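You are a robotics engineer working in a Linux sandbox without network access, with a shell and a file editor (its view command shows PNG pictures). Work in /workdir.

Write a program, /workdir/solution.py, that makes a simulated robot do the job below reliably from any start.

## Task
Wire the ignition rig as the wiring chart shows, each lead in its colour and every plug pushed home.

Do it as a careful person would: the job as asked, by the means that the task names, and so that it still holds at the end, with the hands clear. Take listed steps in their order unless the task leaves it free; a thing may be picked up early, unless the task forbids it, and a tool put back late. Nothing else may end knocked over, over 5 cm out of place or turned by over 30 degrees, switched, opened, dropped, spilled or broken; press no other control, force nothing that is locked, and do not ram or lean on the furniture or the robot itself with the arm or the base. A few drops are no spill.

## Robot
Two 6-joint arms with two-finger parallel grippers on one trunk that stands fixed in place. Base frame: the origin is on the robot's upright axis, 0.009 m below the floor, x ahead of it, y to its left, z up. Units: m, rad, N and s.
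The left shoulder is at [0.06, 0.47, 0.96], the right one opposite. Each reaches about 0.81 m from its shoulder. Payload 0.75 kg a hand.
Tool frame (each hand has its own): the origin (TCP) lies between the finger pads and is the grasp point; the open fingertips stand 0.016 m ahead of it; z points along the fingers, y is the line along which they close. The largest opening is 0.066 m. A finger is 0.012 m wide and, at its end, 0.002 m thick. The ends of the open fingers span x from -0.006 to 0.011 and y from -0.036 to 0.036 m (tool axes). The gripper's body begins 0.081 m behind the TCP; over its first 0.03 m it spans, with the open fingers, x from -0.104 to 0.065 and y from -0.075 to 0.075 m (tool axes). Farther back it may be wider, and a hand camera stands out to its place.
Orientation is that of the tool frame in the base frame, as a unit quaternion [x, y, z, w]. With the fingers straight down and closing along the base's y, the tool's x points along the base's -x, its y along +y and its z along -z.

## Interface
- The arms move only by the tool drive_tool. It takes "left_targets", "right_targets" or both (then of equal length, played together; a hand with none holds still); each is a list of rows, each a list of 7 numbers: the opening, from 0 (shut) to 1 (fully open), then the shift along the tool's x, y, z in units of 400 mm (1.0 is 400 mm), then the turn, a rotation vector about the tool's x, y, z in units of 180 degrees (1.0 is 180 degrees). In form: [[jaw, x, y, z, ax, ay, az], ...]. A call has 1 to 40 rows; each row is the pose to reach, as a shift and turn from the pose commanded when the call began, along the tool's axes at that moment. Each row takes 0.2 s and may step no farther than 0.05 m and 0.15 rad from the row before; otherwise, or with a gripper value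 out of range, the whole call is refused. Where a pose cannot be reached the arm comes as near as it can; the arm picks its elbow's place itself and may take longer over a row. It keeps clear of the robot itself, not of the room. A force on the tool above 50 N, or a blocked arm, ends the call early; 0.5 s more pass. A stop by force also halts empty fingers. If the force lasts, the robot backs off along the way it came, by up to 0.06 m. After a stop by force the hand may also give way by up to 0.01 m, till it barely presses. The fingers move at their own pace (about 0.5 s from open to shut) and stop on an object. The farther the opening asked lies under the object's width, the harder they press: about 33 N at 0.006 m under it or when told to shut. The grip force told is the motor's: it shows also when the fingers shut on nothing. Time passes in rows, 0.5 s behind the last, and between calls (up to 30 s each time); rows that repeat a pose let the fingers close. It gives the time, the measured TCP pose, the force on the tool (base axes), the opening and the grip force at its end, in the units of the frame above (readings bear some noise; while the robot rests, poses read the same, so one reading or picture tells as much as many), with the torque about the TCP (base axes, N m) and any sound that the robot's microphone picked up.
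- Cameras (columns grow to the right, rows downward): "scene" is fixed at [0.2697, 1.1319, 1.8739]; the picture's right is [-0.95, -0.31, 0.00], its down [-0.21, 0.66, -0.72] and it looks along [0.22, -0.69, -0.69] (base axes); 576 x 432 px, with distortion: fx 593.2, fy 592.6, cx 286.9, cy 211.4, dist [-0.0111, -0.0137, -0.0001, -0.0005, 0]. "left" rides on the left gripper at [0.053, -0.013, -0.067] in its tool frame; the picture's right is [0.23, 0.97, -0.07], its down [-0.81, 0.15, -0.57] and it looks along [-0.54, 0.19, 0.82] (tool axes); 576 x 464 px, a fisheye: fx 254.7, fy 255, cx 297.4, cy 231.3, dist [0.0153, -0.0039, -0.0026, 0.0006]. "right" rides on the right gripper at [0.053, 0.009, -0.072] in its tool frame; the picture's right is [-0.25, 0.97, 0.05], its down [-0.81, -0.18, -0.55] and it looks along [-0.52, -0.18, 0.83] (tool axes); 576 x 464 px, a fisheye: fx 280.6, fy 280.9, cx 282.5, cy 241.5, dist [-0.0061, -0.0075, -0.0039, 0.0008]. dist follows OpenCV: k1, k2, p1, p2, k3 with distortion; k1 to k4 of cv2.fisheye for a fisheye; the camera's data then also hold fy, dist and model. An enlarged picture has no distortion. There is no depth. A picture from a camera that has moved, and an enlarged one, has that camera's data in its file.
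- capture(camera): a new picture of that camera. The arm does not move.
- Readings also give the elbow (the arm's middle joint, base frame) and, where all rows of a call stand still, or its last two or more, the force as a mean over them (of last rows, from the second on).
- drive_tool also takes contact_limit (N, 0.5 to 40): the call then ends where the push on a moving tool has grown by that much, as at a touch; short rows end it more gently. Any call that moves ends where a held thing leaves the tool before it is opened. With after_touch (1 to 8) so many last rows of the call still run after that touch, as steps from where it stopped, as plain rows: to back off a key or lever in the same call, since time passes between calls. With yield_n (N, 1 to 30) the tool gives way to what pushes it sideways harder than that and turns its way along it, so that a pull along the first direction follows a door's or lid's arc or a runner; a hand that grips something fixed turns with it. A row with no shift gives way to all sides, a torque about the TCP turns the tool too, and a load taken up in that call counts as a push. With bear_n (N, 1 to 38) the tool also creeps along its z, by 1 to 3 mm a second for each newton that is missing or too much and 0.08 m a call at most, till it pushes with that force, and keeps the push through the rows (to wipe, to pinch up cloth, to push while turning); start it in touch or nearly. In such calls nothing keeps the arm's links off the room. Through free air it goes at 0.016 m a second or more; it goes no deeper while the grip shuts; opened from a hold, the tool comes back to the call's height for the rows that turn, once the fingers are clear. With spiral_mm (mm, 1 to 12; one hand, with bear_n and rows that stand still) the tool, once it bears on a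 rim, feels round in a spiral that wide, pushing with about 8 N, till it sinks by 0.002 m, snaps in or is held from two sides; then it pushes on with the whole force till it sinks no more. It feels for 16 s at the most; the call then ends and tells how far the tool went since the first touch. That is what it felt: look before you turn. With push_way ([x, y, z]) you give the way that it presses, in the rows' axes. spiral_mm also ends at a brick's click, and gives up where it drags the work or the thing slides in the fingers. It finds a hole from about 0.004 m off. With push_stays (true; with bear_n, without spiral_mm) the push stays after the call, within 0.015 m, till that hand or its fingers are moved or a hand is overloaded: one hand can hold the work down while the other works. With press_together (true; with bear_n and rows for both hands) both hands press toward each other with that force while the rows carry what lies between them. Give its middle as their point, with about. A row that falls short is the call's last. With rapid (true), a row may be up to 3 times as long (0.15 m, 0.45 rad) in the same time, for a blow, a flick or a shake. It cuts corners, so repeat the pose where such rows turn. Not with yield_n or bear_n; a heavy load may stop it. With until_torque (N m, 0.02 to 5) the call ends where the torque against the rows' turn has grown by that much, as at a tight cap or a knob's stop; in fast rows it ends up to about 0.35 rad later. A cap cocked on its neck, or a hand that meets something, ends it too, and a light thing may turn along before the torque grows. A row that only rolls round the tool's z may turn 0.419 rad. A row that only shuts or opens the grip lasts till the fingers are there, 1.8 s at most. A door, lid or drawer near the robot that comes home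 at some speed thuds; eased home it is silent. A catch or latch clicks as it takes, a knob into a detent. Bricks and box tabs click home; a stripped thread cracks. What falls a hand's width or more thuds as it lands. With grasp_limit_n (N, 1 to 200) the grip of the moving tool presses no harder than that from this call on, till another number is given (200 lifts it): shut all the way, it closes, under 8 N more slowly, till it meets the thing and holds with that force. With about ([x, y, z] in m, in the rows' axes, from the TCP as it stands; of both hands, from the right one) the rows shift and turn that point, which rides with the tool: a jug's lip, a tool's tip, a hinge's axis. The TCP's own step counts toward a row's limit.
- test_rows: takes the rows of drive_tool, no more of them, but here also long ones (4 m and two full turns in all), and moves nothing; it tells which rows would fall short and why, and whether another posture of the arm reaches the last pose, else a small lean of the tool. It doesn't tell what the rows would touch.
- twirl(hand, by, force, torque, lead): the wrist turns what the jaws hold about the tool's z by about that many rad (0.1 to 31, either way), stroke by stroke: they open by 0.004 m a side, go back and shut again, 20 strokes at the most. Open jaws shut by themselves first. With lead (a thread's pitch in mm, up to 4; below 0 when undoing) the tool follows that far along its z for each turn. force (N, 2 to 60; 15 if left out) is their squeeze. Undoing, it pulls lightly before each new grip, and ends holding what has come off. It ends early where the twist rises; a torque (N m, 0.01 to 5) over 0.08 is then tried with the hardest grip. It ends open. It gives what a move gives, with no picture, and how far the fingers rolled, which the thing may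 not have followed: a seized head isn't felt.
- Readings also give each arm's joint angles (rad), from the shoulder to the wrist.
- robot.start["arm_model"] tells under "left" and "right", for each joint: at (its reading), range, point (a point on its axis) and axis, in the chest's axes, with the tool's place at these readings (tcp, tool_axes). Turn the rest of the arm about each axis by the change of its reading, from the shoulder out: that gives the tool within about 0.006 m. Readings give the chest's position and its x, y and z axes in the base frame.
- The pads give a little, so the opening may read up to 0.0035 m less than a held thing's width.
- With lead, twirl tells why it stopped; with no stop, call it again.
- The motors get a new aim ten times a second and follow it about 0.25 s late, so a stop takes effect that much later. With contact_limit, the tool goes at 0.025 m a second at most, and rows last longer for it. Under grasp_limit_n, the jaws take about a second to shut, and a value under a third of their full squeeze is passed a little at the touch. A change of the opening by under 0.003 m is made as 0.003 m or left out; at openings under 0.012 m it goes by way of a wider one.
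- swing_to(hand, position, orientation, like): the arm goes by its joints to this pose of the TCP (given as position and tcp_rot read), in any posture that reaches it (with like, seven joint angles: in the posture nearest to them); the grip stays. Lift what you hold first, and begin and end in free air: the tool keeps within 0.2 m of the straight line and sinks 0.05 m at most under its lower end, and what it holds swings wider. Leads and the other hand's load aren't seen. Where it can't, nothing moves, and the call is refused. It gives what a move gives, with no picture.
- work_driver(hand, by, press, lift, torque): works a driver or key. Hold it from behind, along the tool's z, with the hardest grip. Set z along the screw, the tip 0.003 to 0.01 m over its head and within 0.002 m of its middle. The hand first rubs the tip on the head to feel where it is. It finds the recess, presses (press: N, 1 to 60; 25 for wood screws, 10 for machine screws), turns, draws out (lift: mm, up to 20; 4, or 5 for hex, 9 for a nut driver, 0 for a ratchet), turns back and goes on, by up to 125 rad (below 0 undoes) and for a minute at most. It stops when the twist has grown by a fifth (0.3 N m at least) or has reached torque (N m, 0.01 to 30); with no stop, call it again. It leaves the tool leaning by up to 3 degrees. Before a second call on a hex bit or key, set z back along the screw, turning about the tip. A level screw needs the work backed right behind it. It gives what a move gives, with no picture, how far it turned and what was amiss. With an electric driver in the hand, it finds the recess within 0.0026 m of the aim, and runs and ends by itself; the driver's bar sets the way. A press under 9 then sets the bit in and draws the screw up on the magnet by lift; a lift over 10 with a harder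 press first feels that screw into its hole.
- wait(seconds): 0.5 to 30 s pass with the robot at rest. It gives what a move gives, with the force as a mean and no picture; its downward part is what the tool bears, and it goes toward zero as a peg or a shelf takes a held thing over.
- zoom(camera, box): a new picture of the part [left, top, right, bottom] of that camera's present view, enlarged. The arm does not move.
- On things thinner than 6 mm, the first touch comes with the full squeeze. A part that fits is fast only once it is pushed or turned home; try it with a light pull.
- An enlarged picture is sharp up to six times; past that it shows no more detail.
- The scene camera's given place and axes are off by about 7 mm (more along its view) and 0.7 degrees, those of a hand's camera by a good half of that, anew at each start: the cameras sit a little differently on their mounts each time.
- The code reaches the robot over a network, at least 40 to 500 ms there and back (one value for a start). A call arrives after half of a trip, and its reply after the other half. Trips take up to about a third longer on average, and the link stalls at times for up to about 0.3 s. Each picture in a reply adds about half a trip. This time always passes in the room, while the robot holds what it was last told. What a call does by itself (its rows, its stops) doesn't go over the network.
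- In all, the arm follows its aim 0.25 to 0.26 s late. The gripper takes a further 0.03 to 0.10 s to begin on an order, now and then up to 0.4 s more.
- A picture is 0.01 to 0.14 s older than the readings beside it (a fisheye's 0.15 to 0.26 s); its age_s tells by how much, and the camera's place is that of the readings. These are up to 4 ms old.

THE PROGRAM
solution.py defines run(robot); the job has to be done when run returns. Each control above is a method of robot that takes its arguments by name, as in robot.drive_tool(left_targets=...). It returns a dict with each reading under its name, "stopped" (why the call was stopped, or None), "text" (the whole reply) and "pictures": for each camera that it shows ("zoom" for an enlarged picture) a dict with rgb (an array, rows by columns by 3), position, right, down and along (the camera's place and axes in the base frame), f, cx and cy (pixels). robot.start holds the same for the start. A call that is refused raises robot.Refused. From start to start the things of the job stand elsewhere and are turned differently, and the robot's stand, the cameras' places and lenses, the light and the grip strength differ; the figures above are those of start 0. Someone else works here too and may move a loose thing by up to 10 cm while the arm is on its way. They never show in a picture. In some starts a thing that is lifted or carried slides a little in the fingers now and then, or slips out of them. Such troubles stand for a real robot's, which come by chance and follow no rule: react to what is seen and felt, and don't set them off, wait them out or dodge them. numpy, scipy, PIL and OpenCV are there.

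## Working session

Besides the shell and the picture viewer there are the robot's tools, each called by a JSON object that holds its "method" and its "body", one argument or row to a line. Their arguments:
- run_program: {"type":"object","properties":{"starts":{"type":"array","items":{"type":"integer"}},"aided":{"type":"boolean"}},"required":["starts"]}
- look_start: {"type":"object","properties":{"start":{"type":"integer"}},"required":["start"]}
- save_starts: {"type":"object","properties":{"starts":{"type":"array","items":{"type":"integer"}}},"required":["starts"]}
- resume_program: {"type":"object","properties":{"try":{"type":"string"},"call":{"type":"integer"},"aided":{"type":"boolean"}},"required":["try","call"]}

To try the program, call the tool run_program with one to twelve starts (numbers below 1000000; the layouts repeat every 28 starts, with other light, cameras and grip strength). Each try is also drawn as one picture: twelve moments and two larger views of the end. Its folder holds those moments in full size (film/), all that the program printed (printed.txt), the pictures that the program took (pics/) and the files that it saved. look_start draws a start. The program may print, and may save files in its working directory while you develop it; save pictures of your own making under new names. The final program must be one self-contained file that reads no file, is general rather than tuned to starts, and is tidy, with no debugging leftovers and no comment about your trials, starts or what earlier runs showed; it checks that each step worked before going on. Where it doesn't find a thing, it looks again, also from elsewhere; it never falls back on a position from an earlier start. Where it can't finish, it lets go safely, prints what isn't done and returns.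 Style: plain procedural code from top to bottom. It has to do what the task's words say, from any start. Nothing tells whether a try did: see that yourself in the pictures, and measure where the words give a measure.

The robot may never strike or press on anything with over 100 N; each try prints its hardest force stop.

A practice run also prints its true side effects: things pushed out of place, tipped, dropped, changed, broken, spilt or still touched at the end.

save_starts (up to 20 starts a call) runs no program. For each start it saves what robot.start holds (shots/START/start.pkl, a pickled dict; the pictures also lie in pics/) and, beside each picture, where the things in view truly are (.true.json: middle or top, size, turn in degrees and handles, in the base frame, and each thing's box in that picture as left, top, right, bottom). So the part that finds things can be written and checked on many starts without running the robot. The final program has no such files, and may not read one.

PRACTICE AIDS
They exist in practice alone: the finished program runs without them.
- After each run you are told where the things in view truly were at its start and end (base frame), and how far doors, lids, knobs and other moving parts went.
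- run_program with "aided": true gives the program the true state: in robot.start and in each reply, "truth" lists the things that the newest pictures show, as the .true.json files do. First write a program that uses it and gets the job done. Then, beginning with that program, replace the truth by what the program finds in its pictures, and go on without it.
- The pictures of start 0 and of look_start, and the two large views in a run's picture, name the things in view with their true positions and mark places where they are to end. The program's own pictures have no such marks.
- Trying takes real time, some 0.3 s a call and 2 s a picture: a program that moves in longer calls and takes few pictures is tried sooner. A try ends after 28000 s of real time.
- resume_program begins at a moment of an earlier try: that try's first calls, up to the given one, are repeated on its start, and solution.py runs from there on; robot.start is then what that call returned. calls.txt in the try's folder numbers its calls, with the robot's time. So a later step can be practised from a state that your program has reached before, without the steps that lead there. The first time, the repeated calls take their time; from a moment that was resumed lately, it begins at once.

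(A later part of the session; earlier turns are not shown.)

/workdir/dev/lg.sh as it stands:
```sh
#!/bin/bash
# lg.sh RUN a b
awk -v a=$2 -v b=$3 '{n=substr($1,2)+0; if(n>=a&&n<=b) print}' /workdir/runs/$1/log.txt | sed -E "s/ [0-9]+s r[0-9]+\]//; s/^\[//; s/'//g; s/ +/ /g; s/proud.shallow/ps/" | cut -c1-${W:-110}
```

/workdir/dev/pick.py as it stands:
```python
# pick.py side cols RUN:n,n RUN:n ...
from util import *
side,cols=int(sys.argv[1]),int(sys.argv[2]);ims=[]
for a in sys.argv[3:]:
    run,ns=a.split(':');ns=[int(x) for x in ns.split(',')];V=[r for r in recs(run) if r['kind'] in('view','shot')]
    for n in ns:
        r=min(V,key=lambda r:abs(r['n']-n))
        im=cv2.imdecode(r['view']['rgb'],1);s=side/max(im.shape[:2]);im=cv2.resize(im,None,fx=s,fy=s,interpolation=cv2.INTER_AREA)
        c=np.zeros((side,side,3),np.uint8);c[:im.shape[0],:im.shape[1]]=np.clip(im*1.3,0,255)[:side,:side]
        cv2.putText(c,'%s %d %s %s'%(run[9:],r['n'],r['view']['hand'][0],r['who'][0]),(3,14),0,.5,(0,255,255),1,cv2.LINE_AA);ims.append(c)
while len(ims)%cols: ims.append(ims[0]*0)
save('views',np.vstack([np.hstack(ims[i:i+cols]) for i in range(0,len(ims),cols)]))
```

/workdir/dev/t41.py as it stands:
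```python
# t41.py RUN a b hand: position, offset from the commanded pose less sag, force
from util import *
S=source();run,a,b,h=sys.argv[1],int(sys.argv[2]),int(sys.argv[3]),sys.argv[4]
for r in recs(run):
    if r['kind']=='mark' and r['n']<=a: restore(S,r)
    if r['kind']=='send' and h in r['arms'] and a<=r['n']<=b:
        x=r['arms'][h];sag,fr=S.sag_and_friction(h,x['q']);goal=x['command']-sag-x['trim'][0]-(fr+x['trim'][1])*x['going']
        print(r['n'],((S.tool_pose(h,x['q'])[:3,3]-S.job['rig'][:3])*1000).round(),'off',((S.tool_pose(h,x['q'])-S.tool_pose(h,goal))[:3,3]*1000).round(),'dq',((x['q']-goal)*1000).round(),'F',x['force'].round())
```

View /workdir/v/views.png

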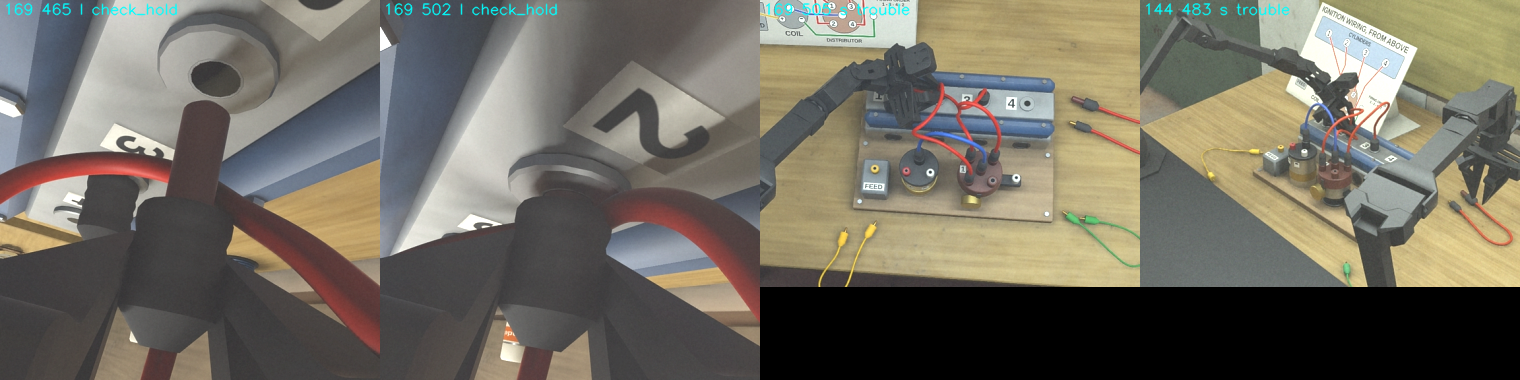

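```bash
cd /workdir; sed -n '1,/^def mouth_by_sight/p' src/80_plugging.py; sed -n '/^def push_home/,$p' src/80_plugging.py
```

```text
# ---------------------------------------------------------------- plugging in

STIFFNESS = np.array([100, 240, 235, 50, 100, 20])  # of the joints, N m / rad
ROOM_TO_PLUG = np.array([0.008, 0.002, -0.001, 0.002, 0.008])  # that the hand needs at each stage


def over_socket(hand, socket, turn, height):
    """The tool pose that has the held plug's tip upright at a height over a socket's mouth."""
    mouth = pose(seat_of(socket)[:3, :3], on_rig(SOCKETS[socket]) + UP * height)
    return tool_round(mouth, arms[hand]["holds"]["pose"], turn)


def ways_in(hand, socket):
    """For each turn about a socket the postures before it, over it, at home and drawn back, and their merit."""
    over = over_socket(hand, socket, TURNS, 0.008)
    home = over_socket(hand, socket, TURNS, -measure(plug_for(socket), "pin"))
    poses = np.stack([shifted(backed(over, 0.04), UP * 0.02), over, home, backed(home, 0.03), backed(home, 0.07)], axis=1)
    q, merit = merits(hand, poses, ROOM_TO_PLUG)
    onward = unit(on_rig(SOCKETS[lead_of(socket)[1]]) - on_rig(SOCKETS[socket]))
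    merit += 100 * np.minimum(unwound(hand, q[:, 2], onward) - 0.025, 0)
    merit += 80 * np.minimum(past_palm(hand, q[:, 2:], arch(socket)).min(axis=1) - 0.02, 0)
    from_leads = room_from_leads(hand, q[:, 1:]).min(axis=1)
    return q, merit + 60 * np.minimum(from_leads, 0.025) + 250 * np.minimum(from_leads, 0)


def with_twist(merit):
    """A turn is worth less where those next to it are worse, since the plug is twisted as it goes in."""
    beside = [np.maximum(np.minimum(np.roll(merit, k, axis=-1), np.roll(merit, -k, axis=-1)), merit - 3) for k in (1, 2)]
    return np.minimum.reduce([merit, beside[0], 0.75 * merit + 0.25 * beside[1]])


def sits_well(hand):
    """Whether a hand holds the plug that is its part, and in a way that will do for it."""
    part, holds = job["parts"][hand], arms[hand]["holds"]
    proud, shallow = hold_of(hand)
    if holds["kind"] != part["kind"] or not part["socket"]:
        return holds["kind"] == part["kind"] and holds["by_pin"]
    angle = np.arctan2(holds["pose"][0, 2], holds["pose"][2, 2])
    return (0.012 < proud < 0.026 and shallow < 0.008 and 0.65 < angle < (1.08 if part["kind"] == "long" else 1.37)
            and with_twist(ways_in(hand, part["socket"])[1]).max() > part["merit"] - 2 - job["setbacks"])


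def good_turns(hand, socket):
    """The best few turns of a hand about its socket, with their postures and merits."""
    q, merit = ways_in(hand, socket)
    merit = with_twist(merit)
    good = [k for k in np.argsort(-merit)[:8] if merit[k] >= merit.max() - 0.6 * (1 + job["setbacks"])]
    return TURNS[good], q[good], merit[good]


def bring_one(hand, socket):
    """Bring a hand before its socket; gives its turn about that."""
    turns, q, merit = good_turns(hand, socket)
    merit += 200 * np.minimum(room_for_both({hand: q[:, 0]}) - 0.008, 0)
    return turns[travel_to_best({hand: q[:, 0]}, merit, "reach the " + socket, 0.6)]


def bring_both(hand, socket):
    """Bring a hand before its socket, and the other to wait where the lead is slack, untwisted and before the first."""
    other, partner = OTHER[hand], lead_of(socket)[1]
    turns, q, merit = good_turns(hand, socket)
    mouth, reach = on_rig(SOCKETS[socket]), 0.62 * LEADS[job["colour"]][0] * size()
    pin_side = np.sign(arms[other]["holds"]["pose"][0, 2])
    waiting = np.array([pose(about(2, turn + aside) @ about(0, roll) @ about(1, lean) @ axes(-UP, [pin_side, 0, 0]),
                             mouth + UP * 0.04 + reach * (heading(turn) * np.cos(rise) + UP * np.sin(rise)))
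                        for turn in TURNS[::2] for rise in (0.1, 0.4, 0.7) for aside in (-1, 0, 1)
                        for roll in (-0.8, 0, 0.8) for lean in (0.4, 0.8)])
    other_q, other_merit = merits(other, waiting[:, None], 0.015)
    if job["parts"][other]["socket"]:
        other_merit -= 10 * length((waiting[:, :3, 3] - on_rig(SOCKETS[partner])) * [1, 1, 0])
    waiting, other_q, other_merit = (values[np.isfinite(other_merit)] for values in (waiting, other_q, other_merit))
    total = merit[:, None] + 0.5 * other_merit
    for stages, row in zip(q, total):
        room = room_for_both({hand: stages[::2], other: other_q}, [other]).min(axis=1)
        lead = sail(lead_from(lead_ends({hand: stages[2], other: other_q})))
        ahead = unit(waiting[:, :2, 3] - mouth[:2]) @ unit(tool_pose(hand, stages[2])[:2, 2])
        row += np.where(room > 0.008, 100 * np.minimum(room, 0.035), -np.inf) + 3 * np.minimum(ahead, 0.2)
        row += 50 * np.minimum(past_palm(hand, stages[2:], lead).min(axis=1), 0.025)
        row += 50 * np.minimum(past_palm(other, other_q, lead)[:, 0], 0.025)
        row -= 0.7 * twist_cost(twisted(job["twist"], {}, {hand: stages[2], other: other_q[:, 0]}))
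    own, others = np.indices(total.shape).reshape(2, -1)
    choice = travel_to_best({hand: q[own, 0], other: other_q[others, 0]}, 3 * total.ravel(), "bring a lead to the rig", 0.7)
    return turns[own[choice]]


def mouth_by_sight(hand, socket, otherwise):
def push_home(hand, socket, turn, mouth):
    """Push and twist a plug in until it is heard to snap home."""
    pin = measure(plug_for(socket), "pin")
    force, depth, snaps = 7, 0, job["heard"].count("snap")
    for _ in range(24):
        bear(hand, socket, turn, mouth, force, 2 * (depth > 0.006 and force < 21))
        if job["heard"].count("snap") == snaps:
            check_hold(hand)
        before, depth = depth, mouth[2] - held_pose(hand)[2, 3]
        if job["heard"].count("snap") > snaps:
            return depth > pin - 0.006
        if depth > 0.006:
            mouth = mouth + (held_pose(hand)[:3, 3] - mouth) * [0.7, 0.7, 0]
            if placed(np.linalg.inv(arms[hand]["holds"]["pose"]), [0.011, 0, 0.016])[2] > -pin - 0.0005:
                grip_anew(hand, socket, turn, mouth)
        if depth - before < 0.0012 or force < 11:
            if force > 30:
                break
            force += 2 if force < 21 else 4
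    return False


def as_it_stands(hand, socket):
    """The hand's turn about a socket in which its plug stands, and where the mouth is by its readings."""
    T = held_pose(hand)
    R = seat_of(socket)[:3, :3].T @ T[:3, :3]
    return np.arctan2(R[1, 0], R[0, 0]), np.append(T[:2, 3], on_rig(SOCKETS[socket])[2])


def draw_out(hand, socket):
    """Pull the held plug straight out of a socket."""
    (turn, mouth), heard = as_it_stands(hand, socket), job["heard"]
    for force in (4, 7, 9, 11, 11, 13, 13, 15, 15, 18, 18, 21, 24, 27, 30):
        if bear(hand, socket, turn, mouth, -force, 1)[2] > -0.003:
            steer(hand, socket, turn, mouth, 0.02)
            job["heard"] = heard
            return
    bear(hand, socket, turn, mouth, 0)
    raise Trouble("the plug sticks in the " + socket)


def take_seated(hand, socket):
    """Take hold of a plug that stands in a socket."""
    kind = plug_for(socket)
    held = plug_in_hand(kind, job["parts"][hand]["angle"])
    set_jaw(hand, width_at(kind, False) + 0.007)
    job["plugged"].remove(socket)
    arms[hand]["holds"] = dict(kind=kind, pose=held)
    q, merit = ways_in(hand, socket)
    arms[hand]["holds"] = None
    job["plugged"].append(socket)
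    choice = best_of(with_twist(merit), "reach the " + socket)
    take(hand, dict(kind=kind, pose=seat_of(socket)), held, q[choice, 4], at_rest, 0.007)
    job["plugged"].remove(socket)
    job["loose"].discard(socket)


def seat(hand, socket, turn, mouth):
    """Push the plug home that has its pin in a socket, and leave it there."""
    home = push_home(hand, socket, turn, mouth)
    bear(hand, socket, turn, held_pose(hand)[:3, 3], 0)
    if not home:
        raise Trouble("the plug does not go home in the " + socket)
    job["plugged"].append(socket)
    if holders() == [hand]:
        job["leads"] = np.vstack([job["leads"], arch(socket)])
    let_go(hand, 0.009)
    retire(hand)


def plug_in(hand, socket, turn):
    seat(hand, socket, turn, find_hole(hand, socket, turn))
```

```bash
cd /workdir/dev; ls ../runs/026_start169; for d in ../runs/02[56]_start*; do echo -n "${d##*start}: "; grep -A1 "  twist" $d/log.txt | grep -B1 "cylinder" | grep -v "^--" | sed -E 's/.*twist //; s/.*plug_in (.)[a-z]* cylinder /\1/' | paste - - | awk '{printf "%s:%s ",$2,$1}'; echo; done | cut -c1-70; W=105 ./lg.sh 026_start169 647 790 | grep -E "MARK|TROUBLE|RELAX" | cut -c1-75 | head -34
```

```text
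calls.txt
film
film.png
log.pkl
log.txt
pics
printed.txt
solution.py
142: l1:-18 r2:120 r3:-54 r4:-281 
143: l3:25 l1:16 r4:-74 l2:26 
144: l3:-30 l1:-10 l2:-21 l2:-17 r4:66 
145: l1:10 r2:-35 r3:7 r4:-29 
147: l1:-50 r2:38 r3:-75 r4:-40 
149: l2:-76 l1:-25 r3:-6 r4:-47 
151: l2:-120 l1:-16 r3:-29 r4:-8 
152: l2:-25 l1:21 r3:-5 r4:10 
154: l2:-5 l1:-96 r3:-19 r4:-59 
156: l2:-15 l1:-128 r3:24 r4:-55 
162: l3:-31 l1:68 r4:-77 
166: r1:-29 r2:-68 r3:-26 r4:-47 
169: l3:-49 l1:-27 l2:-19 l2:-14 l2:-10 l2:-7 l2:-2 r4:21 l2:17 l2:20 
176: l2:-38 l1:37 r3:-58 r4:16 
177: l2:-81 l1:-15 r3:-4 r4:-45 
179: l2:12 l1:-153 r3:-47 r4:-43 
185: l1:-109 r2:160 r3:-45 r4:-53 
187: l2:62 l1:-103 r3:-1 r4:7 
188: l2:-50 l1:-88 r3:-49 r4:5 
189: l1:-0 r2:88 r3:-8 r4:-31 
190: l3:-18 l1:47 r4:90 l2:104 
192: l1:-54 r2:-38 r3:-19 r4:-63 
193: l2:-34 l1:16 r3:-40 r4:-26 
195: r2:122 l1:-68 r3:28 r4:11 
647 TROUBLE the plug does not go home in the cylinder 2 [next_step, plug_in
647 MARK recover 
652 MARK draw_out left cylinder 2
656 MARK plug_in left cylinder 2
663 MARK push_home left cylinder 2
694 RELAX left 3.9 -3.6 -1.9
699 TROUBLE the arm was stopped in row 6 (left hand): the force on the tool
700 RELAX left 4.0 -3.4 -3.9
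706 RELAX left 7.3 -1.2 3.0
712 RELAX left 0.4 -0.9 -2.5
718 RELAX left 0.7 -3.2 -1.8
723 TROUBLE the arm was stopped in row 5 (left hand): the force on the tool
723 MARK recover 
736 MARK wire red
736 MARK find_plug 
741 MARK pick_up right
753 MARK hold_up right
755 MARK hand_over left
776 MARK take_hanging right
777 MARK hold_up left
```

```bash
cd /workdir/dev; W=100 ./lg.sh 026_start169 686 694 | grep -v hold; python t41.py 026_start169 691 735 left | cut -c1-110; python pick.py 380 4 026_start169:691,695,696,708;  W=105 ./lg.sh 026_start169 1080 1341 | grep -E "MARK|TROUBLE|RELAX|TEXT|cylinder 2" | cut -c1-75 | tail -22
```

```text
686 bear 29 -> 0.1 0.1 -24.8 F -0.5 0.1 34.4 tilt 0.4 0.1
688 bear 33 -> -0.4 0.3 -25.9 F 5.1 -2.5 36.0 tilt 0.3 0.1
690 TEXT [heard: snap]
690 bear 33 -> -0.0 0.1 -26.1 F 4.6 -1.7 35.9 tilt 0.3 0.2
692 bear 0 -> -0.1 -0.2 0.1 F 6.2 -2.7 -1.4 tilt 0.4 0.1
694 TEXT [stopped in row 6 (left hand): the force on the tool passed its limit at 50 N (the readings
694 RELAX left 3.9 -3.6 -1.9
692 [ -7.  44. 128.] off [-0. -0.  0.] dq [  2.  -5.  10.   7. -12.  -9.] F [ 6. -3. -1.]
693 [ -8.  41. 129.] off [-1. -3.  1.] dq [  6.  -4.   7.  10. -11. -12.] F [ 1. -1.  2.]
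698 [ -6.  41. 131.] off [1. 0. 3.] dq [ 1. -5.  2. -2. -8. -2.] F [-9.  3.  1.]
704 [ -6.  42. 131.] off [ 0.  1. -0.] dq [-2.  1. -0.  4.  3. -7.] F [-11.   3.   3.]
705 [ 12.  29. 148.] off [ -0.   6. -10.] dq [-7.  6. 14. -4. -5. -5.] F [-15.   8.  -2.]
710 [ -5.  42. 133.] off [1. 0. 2.] dq [-1. -0. -5. -1.  4.  5.] F [13. -4. -4.]
711 [ -7.  41. 133.] off [-0. -1.  2.] dq [ 3. -4.  2. -3. -4.  2.] F [11. -3. -4.]
716 [ -5.  41. 134.] off [ 2. -0.  3.] dq [-2.  1. -9. -0.  6.  2.] F [-10.   3.   1.]
717 [ -6.  41. 133.] off [-1. -1. -0.] dq [ 1.  1.  1.  7.  0. -7.] F [ 5. -2.  2.]
722 [ -5.  41. 134.] off [1. 0. 1.] dq [-1. -0. -1. -0. -0.  2.] F [-10.   2.   2.]
725 [ -5.  41. 134.] off [0. 0. 0.] dq [-1.  0. -1.  2.  0. -3.] F [ 5. -2.  0.]
726 [-18.  67. 157.] off [-1. -2. -2.] dq [ 4.  2. -0. -3. -3.  2.] F [12. -5. -3.]
727 [-27.  89. 178.] off [ 0. -2.  0.] dq [ 3.  3. -8. -8.  5. 11.] F [12. -4. -3.]
728 [-55. 116. 178.] off [ 0. -0. -1.] dq [ 2.  1. -1. -7. -4.  6.] F [10. -4. -3.]
729 [-83. 145. 179.] off [1. 0. 1.] dq [-0.  1. -3. -1. -1. -1.] F [10. -2. -2.]
730 [-99. 160. 178.] off [-1.  0. -0.] dq [-1.  0.  1. -0.  5. -6.] F [ 9. -1. -2.]
731 [-121.  177.  198.] off [-2. -1. -1.] dq [ 1. -3.  8.  8. -3. -1.] F [ 7. -1. -2.]
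732 [-201.  241.  275.] off [ 1. -1.  1.] dq [ 0.  1. -2.  5. -1. -5.] F [ 2.  1. -5.]
733 [-281.  308.  351.] off [ 1. -1.  1.] dq [ 0.  3. -7.  2.  4. -1.] F [ 2.  1. -4.]
1168 MARK wire red
1168 MARK take_seated left cylinder 2
1179 RELAX left -34.3 24.3 18.5
1183 TROUBLE the left arm fell short [next_step, take_seated, take, move_to
1183 MARK recover 
1197 MARK take_seated left cylinder 2
1212 MARK push_home left cylinder 2
1237 TROUBLE the plug does not go home in the cylinder 2 [next_step, seat]
1237 MARK recover 
1242 MARK draw_out left cylinder 2
1243 TEXT [heard: pop]
1247 MARK plug_in left cylinder 2
1256 MARK push_home left cylinder 2
1283 TROUBLE the plug does not go home in the cylinder 2 [next_step, plug_i
1283 MARK recover 
1288 MARK draw_out left cylinder 2
1292 MARK plug_in left cylinder 2
1303 MARK push_home left cylinder 2
1332 TROUBLE the plug does not go home in the cylinder 2 [next_step, plug_i
1332 MARK recover 
1337 MARK draw_out left cylinder 2
1341 MARK plug_in left cylinder 2
```

View /workdir/v/views.png

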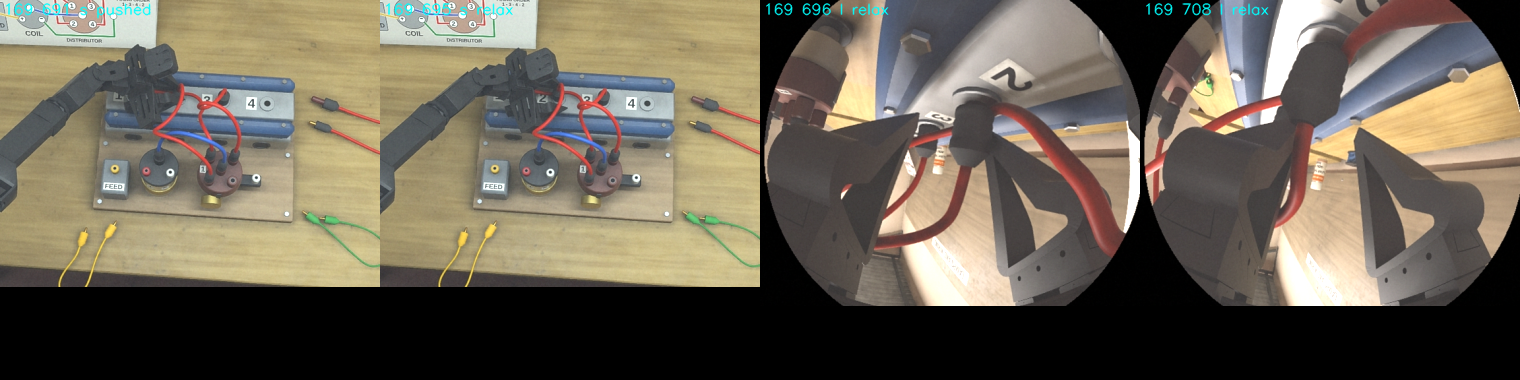

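```bash
cd /workdir; ls; ls src dev; wc -l src/*; cat dev/build.sh; cat dev/ed.py
```

```text
__pycache__
dev
pics
runs
shots
solution.py
src
start0
v
dev:
ba.py
ba2.py
base0.py
build.sh
cal.py
cal2.py
cal3.py
charts.py
dbg.py
e1.py
e2.py
e25.py
e26.py
e27.py
e28.py
e29.py
e3.py
e4.py
e5.py
e6.py
e7.py
e8.py
e9.py
ed.py
feas.py
lg.sh
model.pkl
mont.py
names.py
path.py
pick.py
plan0.py
poses.pkl
rigs.pkl
rigs.py
seed.pkl
seed.py
seq.sh
show.sh
src_022
src_023
src_024
src_025
src_026
stiff.py
sum.sh
t.py
t1.py
t10.py
t11.py
t12.py
t13.py
t14.py
t15.py
t16.py
t17.py
t18.py
t19.py
t2.py
t20.py
t21.py
t22.py
t23.py
t24.py
t25.py
t26.py
t27.py
t28.py
t29.py
t3.py
t30.py
t31.py
t32.py
t33.py
t34.py
t35.py
t36.py
t37.py
t38.py
t39.py
t4.py
t40.py
t41.py
t5.py
t6.py
t7.py
t8.py
t9.py
util.py
views.py
vis0.py

src:
10_head.py
20_arm.py
30_pictures.py
40_rig.py
50_plugs.py
55_room.py
60_setup.py
70_handling.py
80_plugging.py
85_plan.py
90_main.py
   116 src/10_head.py
   222 src/20_arm.py
   105 src/30_pictures.py
   202 src/40_rig.py
   278 src/50_plugs.py
   370 src/55_room.py
    84 src/60_setup.py
   458 src/70_handling.py
   234 src/80_plugging.py
    60 src/85_plan.py
   211 src/90_main.py
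  2340 total
#!/bin/bash
cd /workdir
if [ -z "$1" ]; then cat src/*.py > solution.py; else cat src/*.py "$@" > solution.py; fi
python3 -m py_compile solution.py

def sub(path,a,b,n=1):
    path='/workdir/src/'+path+'.py' if '/' not in path else path
    s=open(path).read()
    assert a in s,(path,a[:60])
    open(path,'w').write(s.replace(a,b) if n==0 else s.replace(a,b,n))
def put(name,new):
    """replace top-level function `name` (in whichever src file) by the text new"""
    import glob,re
    for p in sorted(glob.glob('/workdir/src/*.py')):
        s=open(p).read();m=re.search(r'^def %s\(.*?(?=^\S|\Z)'%name,s,re.S|re.M)
        if m:
            open(p,'w').write(s[:m.start()]+(new.strip('\n')+'\n\n\n' if new else '')+s[m.end():]);return
    raise KeyError(name)
```

```bash
cd /workdir; grep -n "^def " src/* | awk -F: '{print $1":"$2" "$3}' | sed 's/def //' | cut -c1-110
```

```text
src/10_head.py:31 unit(v)
src/10_head.py:36 length(v)
src/10_head.py:40 dot(a, b)
src/10_head.py:44 angle_between(a, b)
src/10_head.py:48 about(axis, angle)
src/10_head.py:60 rotation(vector)
src/10_head.py:64 turn_of(R)
src/10_head.py:68 axes(z, x)
src/10_head.py:75 pose(R, p)
src/10_head.py:83 shifted(T, by)
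src/10_head.py:87 nudged(T, d)
src/10_head.py:92 gap(A, B)
src/10_head.py:99 placed(T, points)
src/10_head.py:107 heading(angle)
src/10_head.py:111 slopes(function, x, step)
src/20_arm.py:7 chain(hand, q)
src/20_arm.py:19 lean_of(hand, errors)
src/20_arm.py:25 tool_pose(hand, q=None, errors=None)
src/20_arm.py:32 mount_of(hand, errors=None)
src/20_arm.py:38 reach_for(hand, target, end)
src/20_arm.py:52 joints_for(hand, T)
src/20_arm.py:64 ease_of(hand, q)
src/20_arm.py:71 way_between(hand, q0, q1, share)
src/20_arm.py:82 joint_effects(hand, q)
src/20_arm.py:89 sag_and_friction(hand, q)
src/20_arm.py:108 read_pose(reply, hand)
src/20_arm.py:112 take_readings(reply)
src/20_arm.py:125 wait(seconds)
src/20_arm.py:129 swing(hand, q)
src/20_arm.py:138 relax(hand)
src/20_arm.py:143 send(commands, **options)
src/20_arm.py:166 led(hand, way)
src/20_arm.py:177 move(goals, pace=1.0, give=0.02)
src/20_arm.py:205 move_to(hand, T, within=None, pace=1.0)
src/20_arm.py:218 set_jaw(hand, opening, **options)
src/30_pictures.py:3 given_pose(picture)
src/30_pictures.py:8 look(hand, target, spread)
src/30_pictures.py:32 prepared(view)
src/30_pictures.py:42 pixels(view, points, camera=None)
src/30_pictures.py:47 inside(view, uv, margin=2)
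src/30_pictures.py:51 sample(image, uv, border=cv2.BORDER_REPLICATE)
src/30_pictures.py:55 outline(view, points, tangents)
src/30_pictures.py:62 outline_scores(view, uv, normals, reach)
src/30_pictures.py:73 peaks(scores, least, count, apart=5)
src/30_pictures.py:80 edges_near(view, uv, normals, reach)
src/30_pictures.py:94 outline_shift(view, uv, normals)
src/40_rig.py:17 plug_for(socket)
src/40_rig.py:21 lead_of(socket)
src/40_rig.py:26 ring(radius, count=32)
src/40_rig.py:31 polygon(corners, count)
src/40_rig.py:37 oblong(a, b)
src/40_rig.py:56 rig_frame(rig=None)
src/40_rig.py:61 on_rig(points)
src/40_rig.py:65 bench()
src/40_rig.py:69 size()
src/40_rig.py:73 camera_spread(view)
src/40_rig.py:80 find_marks(view, spread)
src/40_rig.py:102 agreeing_marks(misses, J, scores, exact, numbers, spread)
src/40_rig.py:125 locate(view, spread=None)
src/40_rig.py:151 spot_rig(view)
src/40_rig.py:168 camera_on_rig(hand, q, unknowns)
src/40_rig.py:175 calibrate(view)
src/50_plugs.py:16 measure(kind, name)
src/50_plugs.py:20 profile(kind)
src/50_plugs.py:29 silhouette(kind, eye, step)
src/50_plugs.py:57 behind_fingers(view, points)
src/50_plugs.py:69 sunk(points)
src/50_plugs.py:75 plug_outline(view, kind, T, step)
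src/50_plugs.py:82 fit_plug(view, kind, T, spread, reach=0.003, expected=None)
src/50_plugs.py:104 spread_of(T, shift, turn)
src/50_plugs.py:110 has_tint(rgb, name)
src/50_plugs.py:119 colour_of(view, kind, T)
src/50_plugs.py:128 turned_view(view, R, f)
src/50_plugs.py:142 likely_plugs(flat, kind, colours, guesses, count)
src/50_plugs.py:171 grip_point(plug)
src/50_plugs.py:175 refit(view, plug, shift, turn, reach)
src/50_plugs.py:181 refit_freely(view, plug)
src/50_plugs.py:187 confirmed(view, candidates, colours)
src/50_plugs.py:204 plugs_on_bench(view, near)
src/50_plugs.py:216 plugs_near(view, kind, colour, near)
src/50_plugs.py:227 seat_of(socket)
src/50_plugs.py:232 seems_seated(view, T)
src/50_plugs.py:239 pivoted(T, point, axis, angles)
src/50_plugs.py:244 best_fit(views, kind, starts, spread, reach)
src/50_plugs.py:261 fit_free(view, kind, T, reach)
src/50_plugs.py:270 fit_held(view, hand, T, play, pivot)
src/55_room.py:24 hand_balls(hand)
src/55_room.py:30 balls(hand, q)
src/55_room.py:38 room_at(points, plugged=None)
src/55_room.py:56 apart(middles, radii, others, other_radii)
src/55_room.py:65 room_for(hand, q)
src/55_room.py:70 held_pose(hand, q=None)
src/55_room.py:74 tail_of(kind, T)
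src/55_room.py:79 holders()
src/55_room.py:83 all_holds()
src/55_room.py:87 lead_ends(postures, holds=None)
src/55_room.py:94 hanging_end(end)
src/55_room.py:102 bow_length(ends, handle)
src/55_room.py:107 bow(colour, ends)
src/55_room.py:118 sail(points)
src/55_room.py:124 arch(socket)
src/55_room.py:130 lead_from(ends)
src/55_room.py:140 spinor(hand, q)
src/55_room.py:149 twisted(twist, before, after, holds=None)
src/55_room.py:165 twist_cost(twist)
src/55_room.py:170 past_palm(hand, q, lead)
src/55_room.py:176 rooms_of(postures, hands=None)
src/55_room.py:196 room_for_both(postures, hands=None)
src/55_room.py:200 unwound(hand, q, onward)
src/55_room.py:206 room_from_leads(hand, q)
src/55_room.py:218 room_for_lead(ends)
src/55_room.py:225 ways_along(stops, count)
src/55_room.py:230 route_cost(stops)
src/55_room.py:247 route_to(goals, start=None)
src/55_room.py:273 follow(route, pace)
src/55_room.py:298 travel(goals, pace=1.0)
src/55_room.py:303 retire(hand)
src/55_room.py:326 merits(hand, poses, least)
src/55_room.py:340 from_other_arm(hand, q)
src/55_room.py:346 best_of(merit, what)
src/55_room.py:353 travel_to_best(postures, merit, what, pace=1.0)
src/60_setup.py:3 gaze(hand, eye, target, back)
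src/60_setup.py:9 rest_posture(hand)
src/60_setup.py:13 begin(robot)
src/60_setup.py:33 find_rig()
src/60_setup.py:47 calibrate_arm(hand)
src/60_setup.py:65 follow_rig(hand)
src/70_handling.py:6 plug_in_hand(kind, angle, ahead=0.004, proud=0.0176)
src/70_handling.py:12 by_the_pin(kind, angle=1.8)
src/70_handling.py:17 width_at(kind, by_pin)
src/70_handling.py:21 is_by_pin(kind, held)
src/70_handling.py:25 hold_of(hand)
src/70_handling.py:32 tool_round(T, held, turn)
src/70_handling.py:37 backed(T, by)
src/70_handling.py:41 watch(hand, target, away, above, bearing=np.zeros(3))
src/70_handling.py:52 between_pads(held)
src/70_handling.py:57 close_on(hand, kind, T)
src/70_handling.py:69 check_hold(hand)
src/70_handling.py:87 grasps_on_bench(plug, by_pin)
src/70_handling.py:103 bite_of(held)
src/70_handling.py:109 is_wrong_end(kind)
src/70_handling.py:114 picked_by_pin(hand, kind)
src/70_handling.py:120 grasp_merits(hand, plug, others)
src/70_handling.py:147 may_lie(plug)
src/70_handling.py:152 seen_again(view, plug, reach)
src/70_handling.py:158 hover_over(hand, plug, others)
src/70_handling.py:177 pick_up(hand, plug, others)
src/70_handling.py:212 hold_up(hand, spots, liking=lambda q
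src/70_handling.py:230 look_at_plug(hand, plug, reach)
src/70_handling.py:235 at_rest(hand, plug, reach)
src/70_handling.py:255 in_other_hand(hand, plug, reach)
src/70_handling.py:264 grasps_in_air(hand, T, held, lead, margin=0.025)
src/70_handling.py:271 take(hand, plug, held, before, see, play)
src/70_handling.py:295 may_hang(plug)
src/70_handling.py:301 see_hanging(hand)
src/70_handling.py:318 take_hanging(hand)
src/70_handling.py:349 let_go(hand, wider)
src/70_handling.py:356 go_while_free(hand, by)
src/70_handling.py:368 draw_back(hand)
src/70_handling.py:372 let_hang()
src/70_handling.py:378 lay_down(hand, stretched=True)
src/70_handling.py:397 meeting_places(kind, fixed)
src/70_handling.py:414 hand_over(hand)
src/80_plugging.py:7 over_socket(hand, socket, turn, height)
src/80_plugging.py:13 ways_in(hand, socket)
src/80_plugging.py:26 with_twist(merit)
src/80_plugging.py:32 sits_well(hand)
src/80_plugging.py:43 good_turns(hand, socket)
src/80_plugging.py:51 bring_one(hand, socket)
src/80_plugging.py:58 bring_both(hand, socket)
src/80_plugging.py:86 mouth_by_sight(hand, socket, otherwise)
src/80_plugging.py:95 steer(hand, socket, turn, mouth, height, pace=0.3)
src/80_plugging.py:100 bear(hand, socket, turn, mouth, force, twists=0)
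src/80_plugging.py:118 circle_on(hand, socket, turn, mouth)
src/80_plugging.py:126 find_hole(hand, socket, turn)
src/80_plugging.py:150 grip_anew(hand, socket, turn, mouth)
src/80_plugging.py:161 push_home(hand, socket, turn, mouth)
src/80_plugging.py:183 as_it_stands(hand, socket)
src/80_plugging.py:190 draw_out(hand, socket)
src/80_plugging.py:202 take_seated(hand, socket)
src/80_plugging.py:218 seat(hand, socket, turn, mouth)
src/80_plugging.py:231 plug_in(hand, socket, turn)
src/85_plan.py:6 ways_past_others(hand, socket)
src/85_plan.py:29 plan_wiring()
src/90_main.py:8 survey(hand, target)
src/90_main.py:23 find_plug()
src/90_main.py:44 next_step(first, second)
src/90_main.py:74 recover()
src/90_main.py:87 free_hands()
src/90_main.py:106 is_wired(*sockets)
src/90_main.py:110 turn_to(colour, sockets)
src/90_main.py:116 wire(colour, first, second)
src/90_main.py:135 state_of(hand, camera, socket)
src/90_main.py:154 inspect()
src/90_main.py:183 note(trouble)
src/90_main.py:188 run(robot)
```

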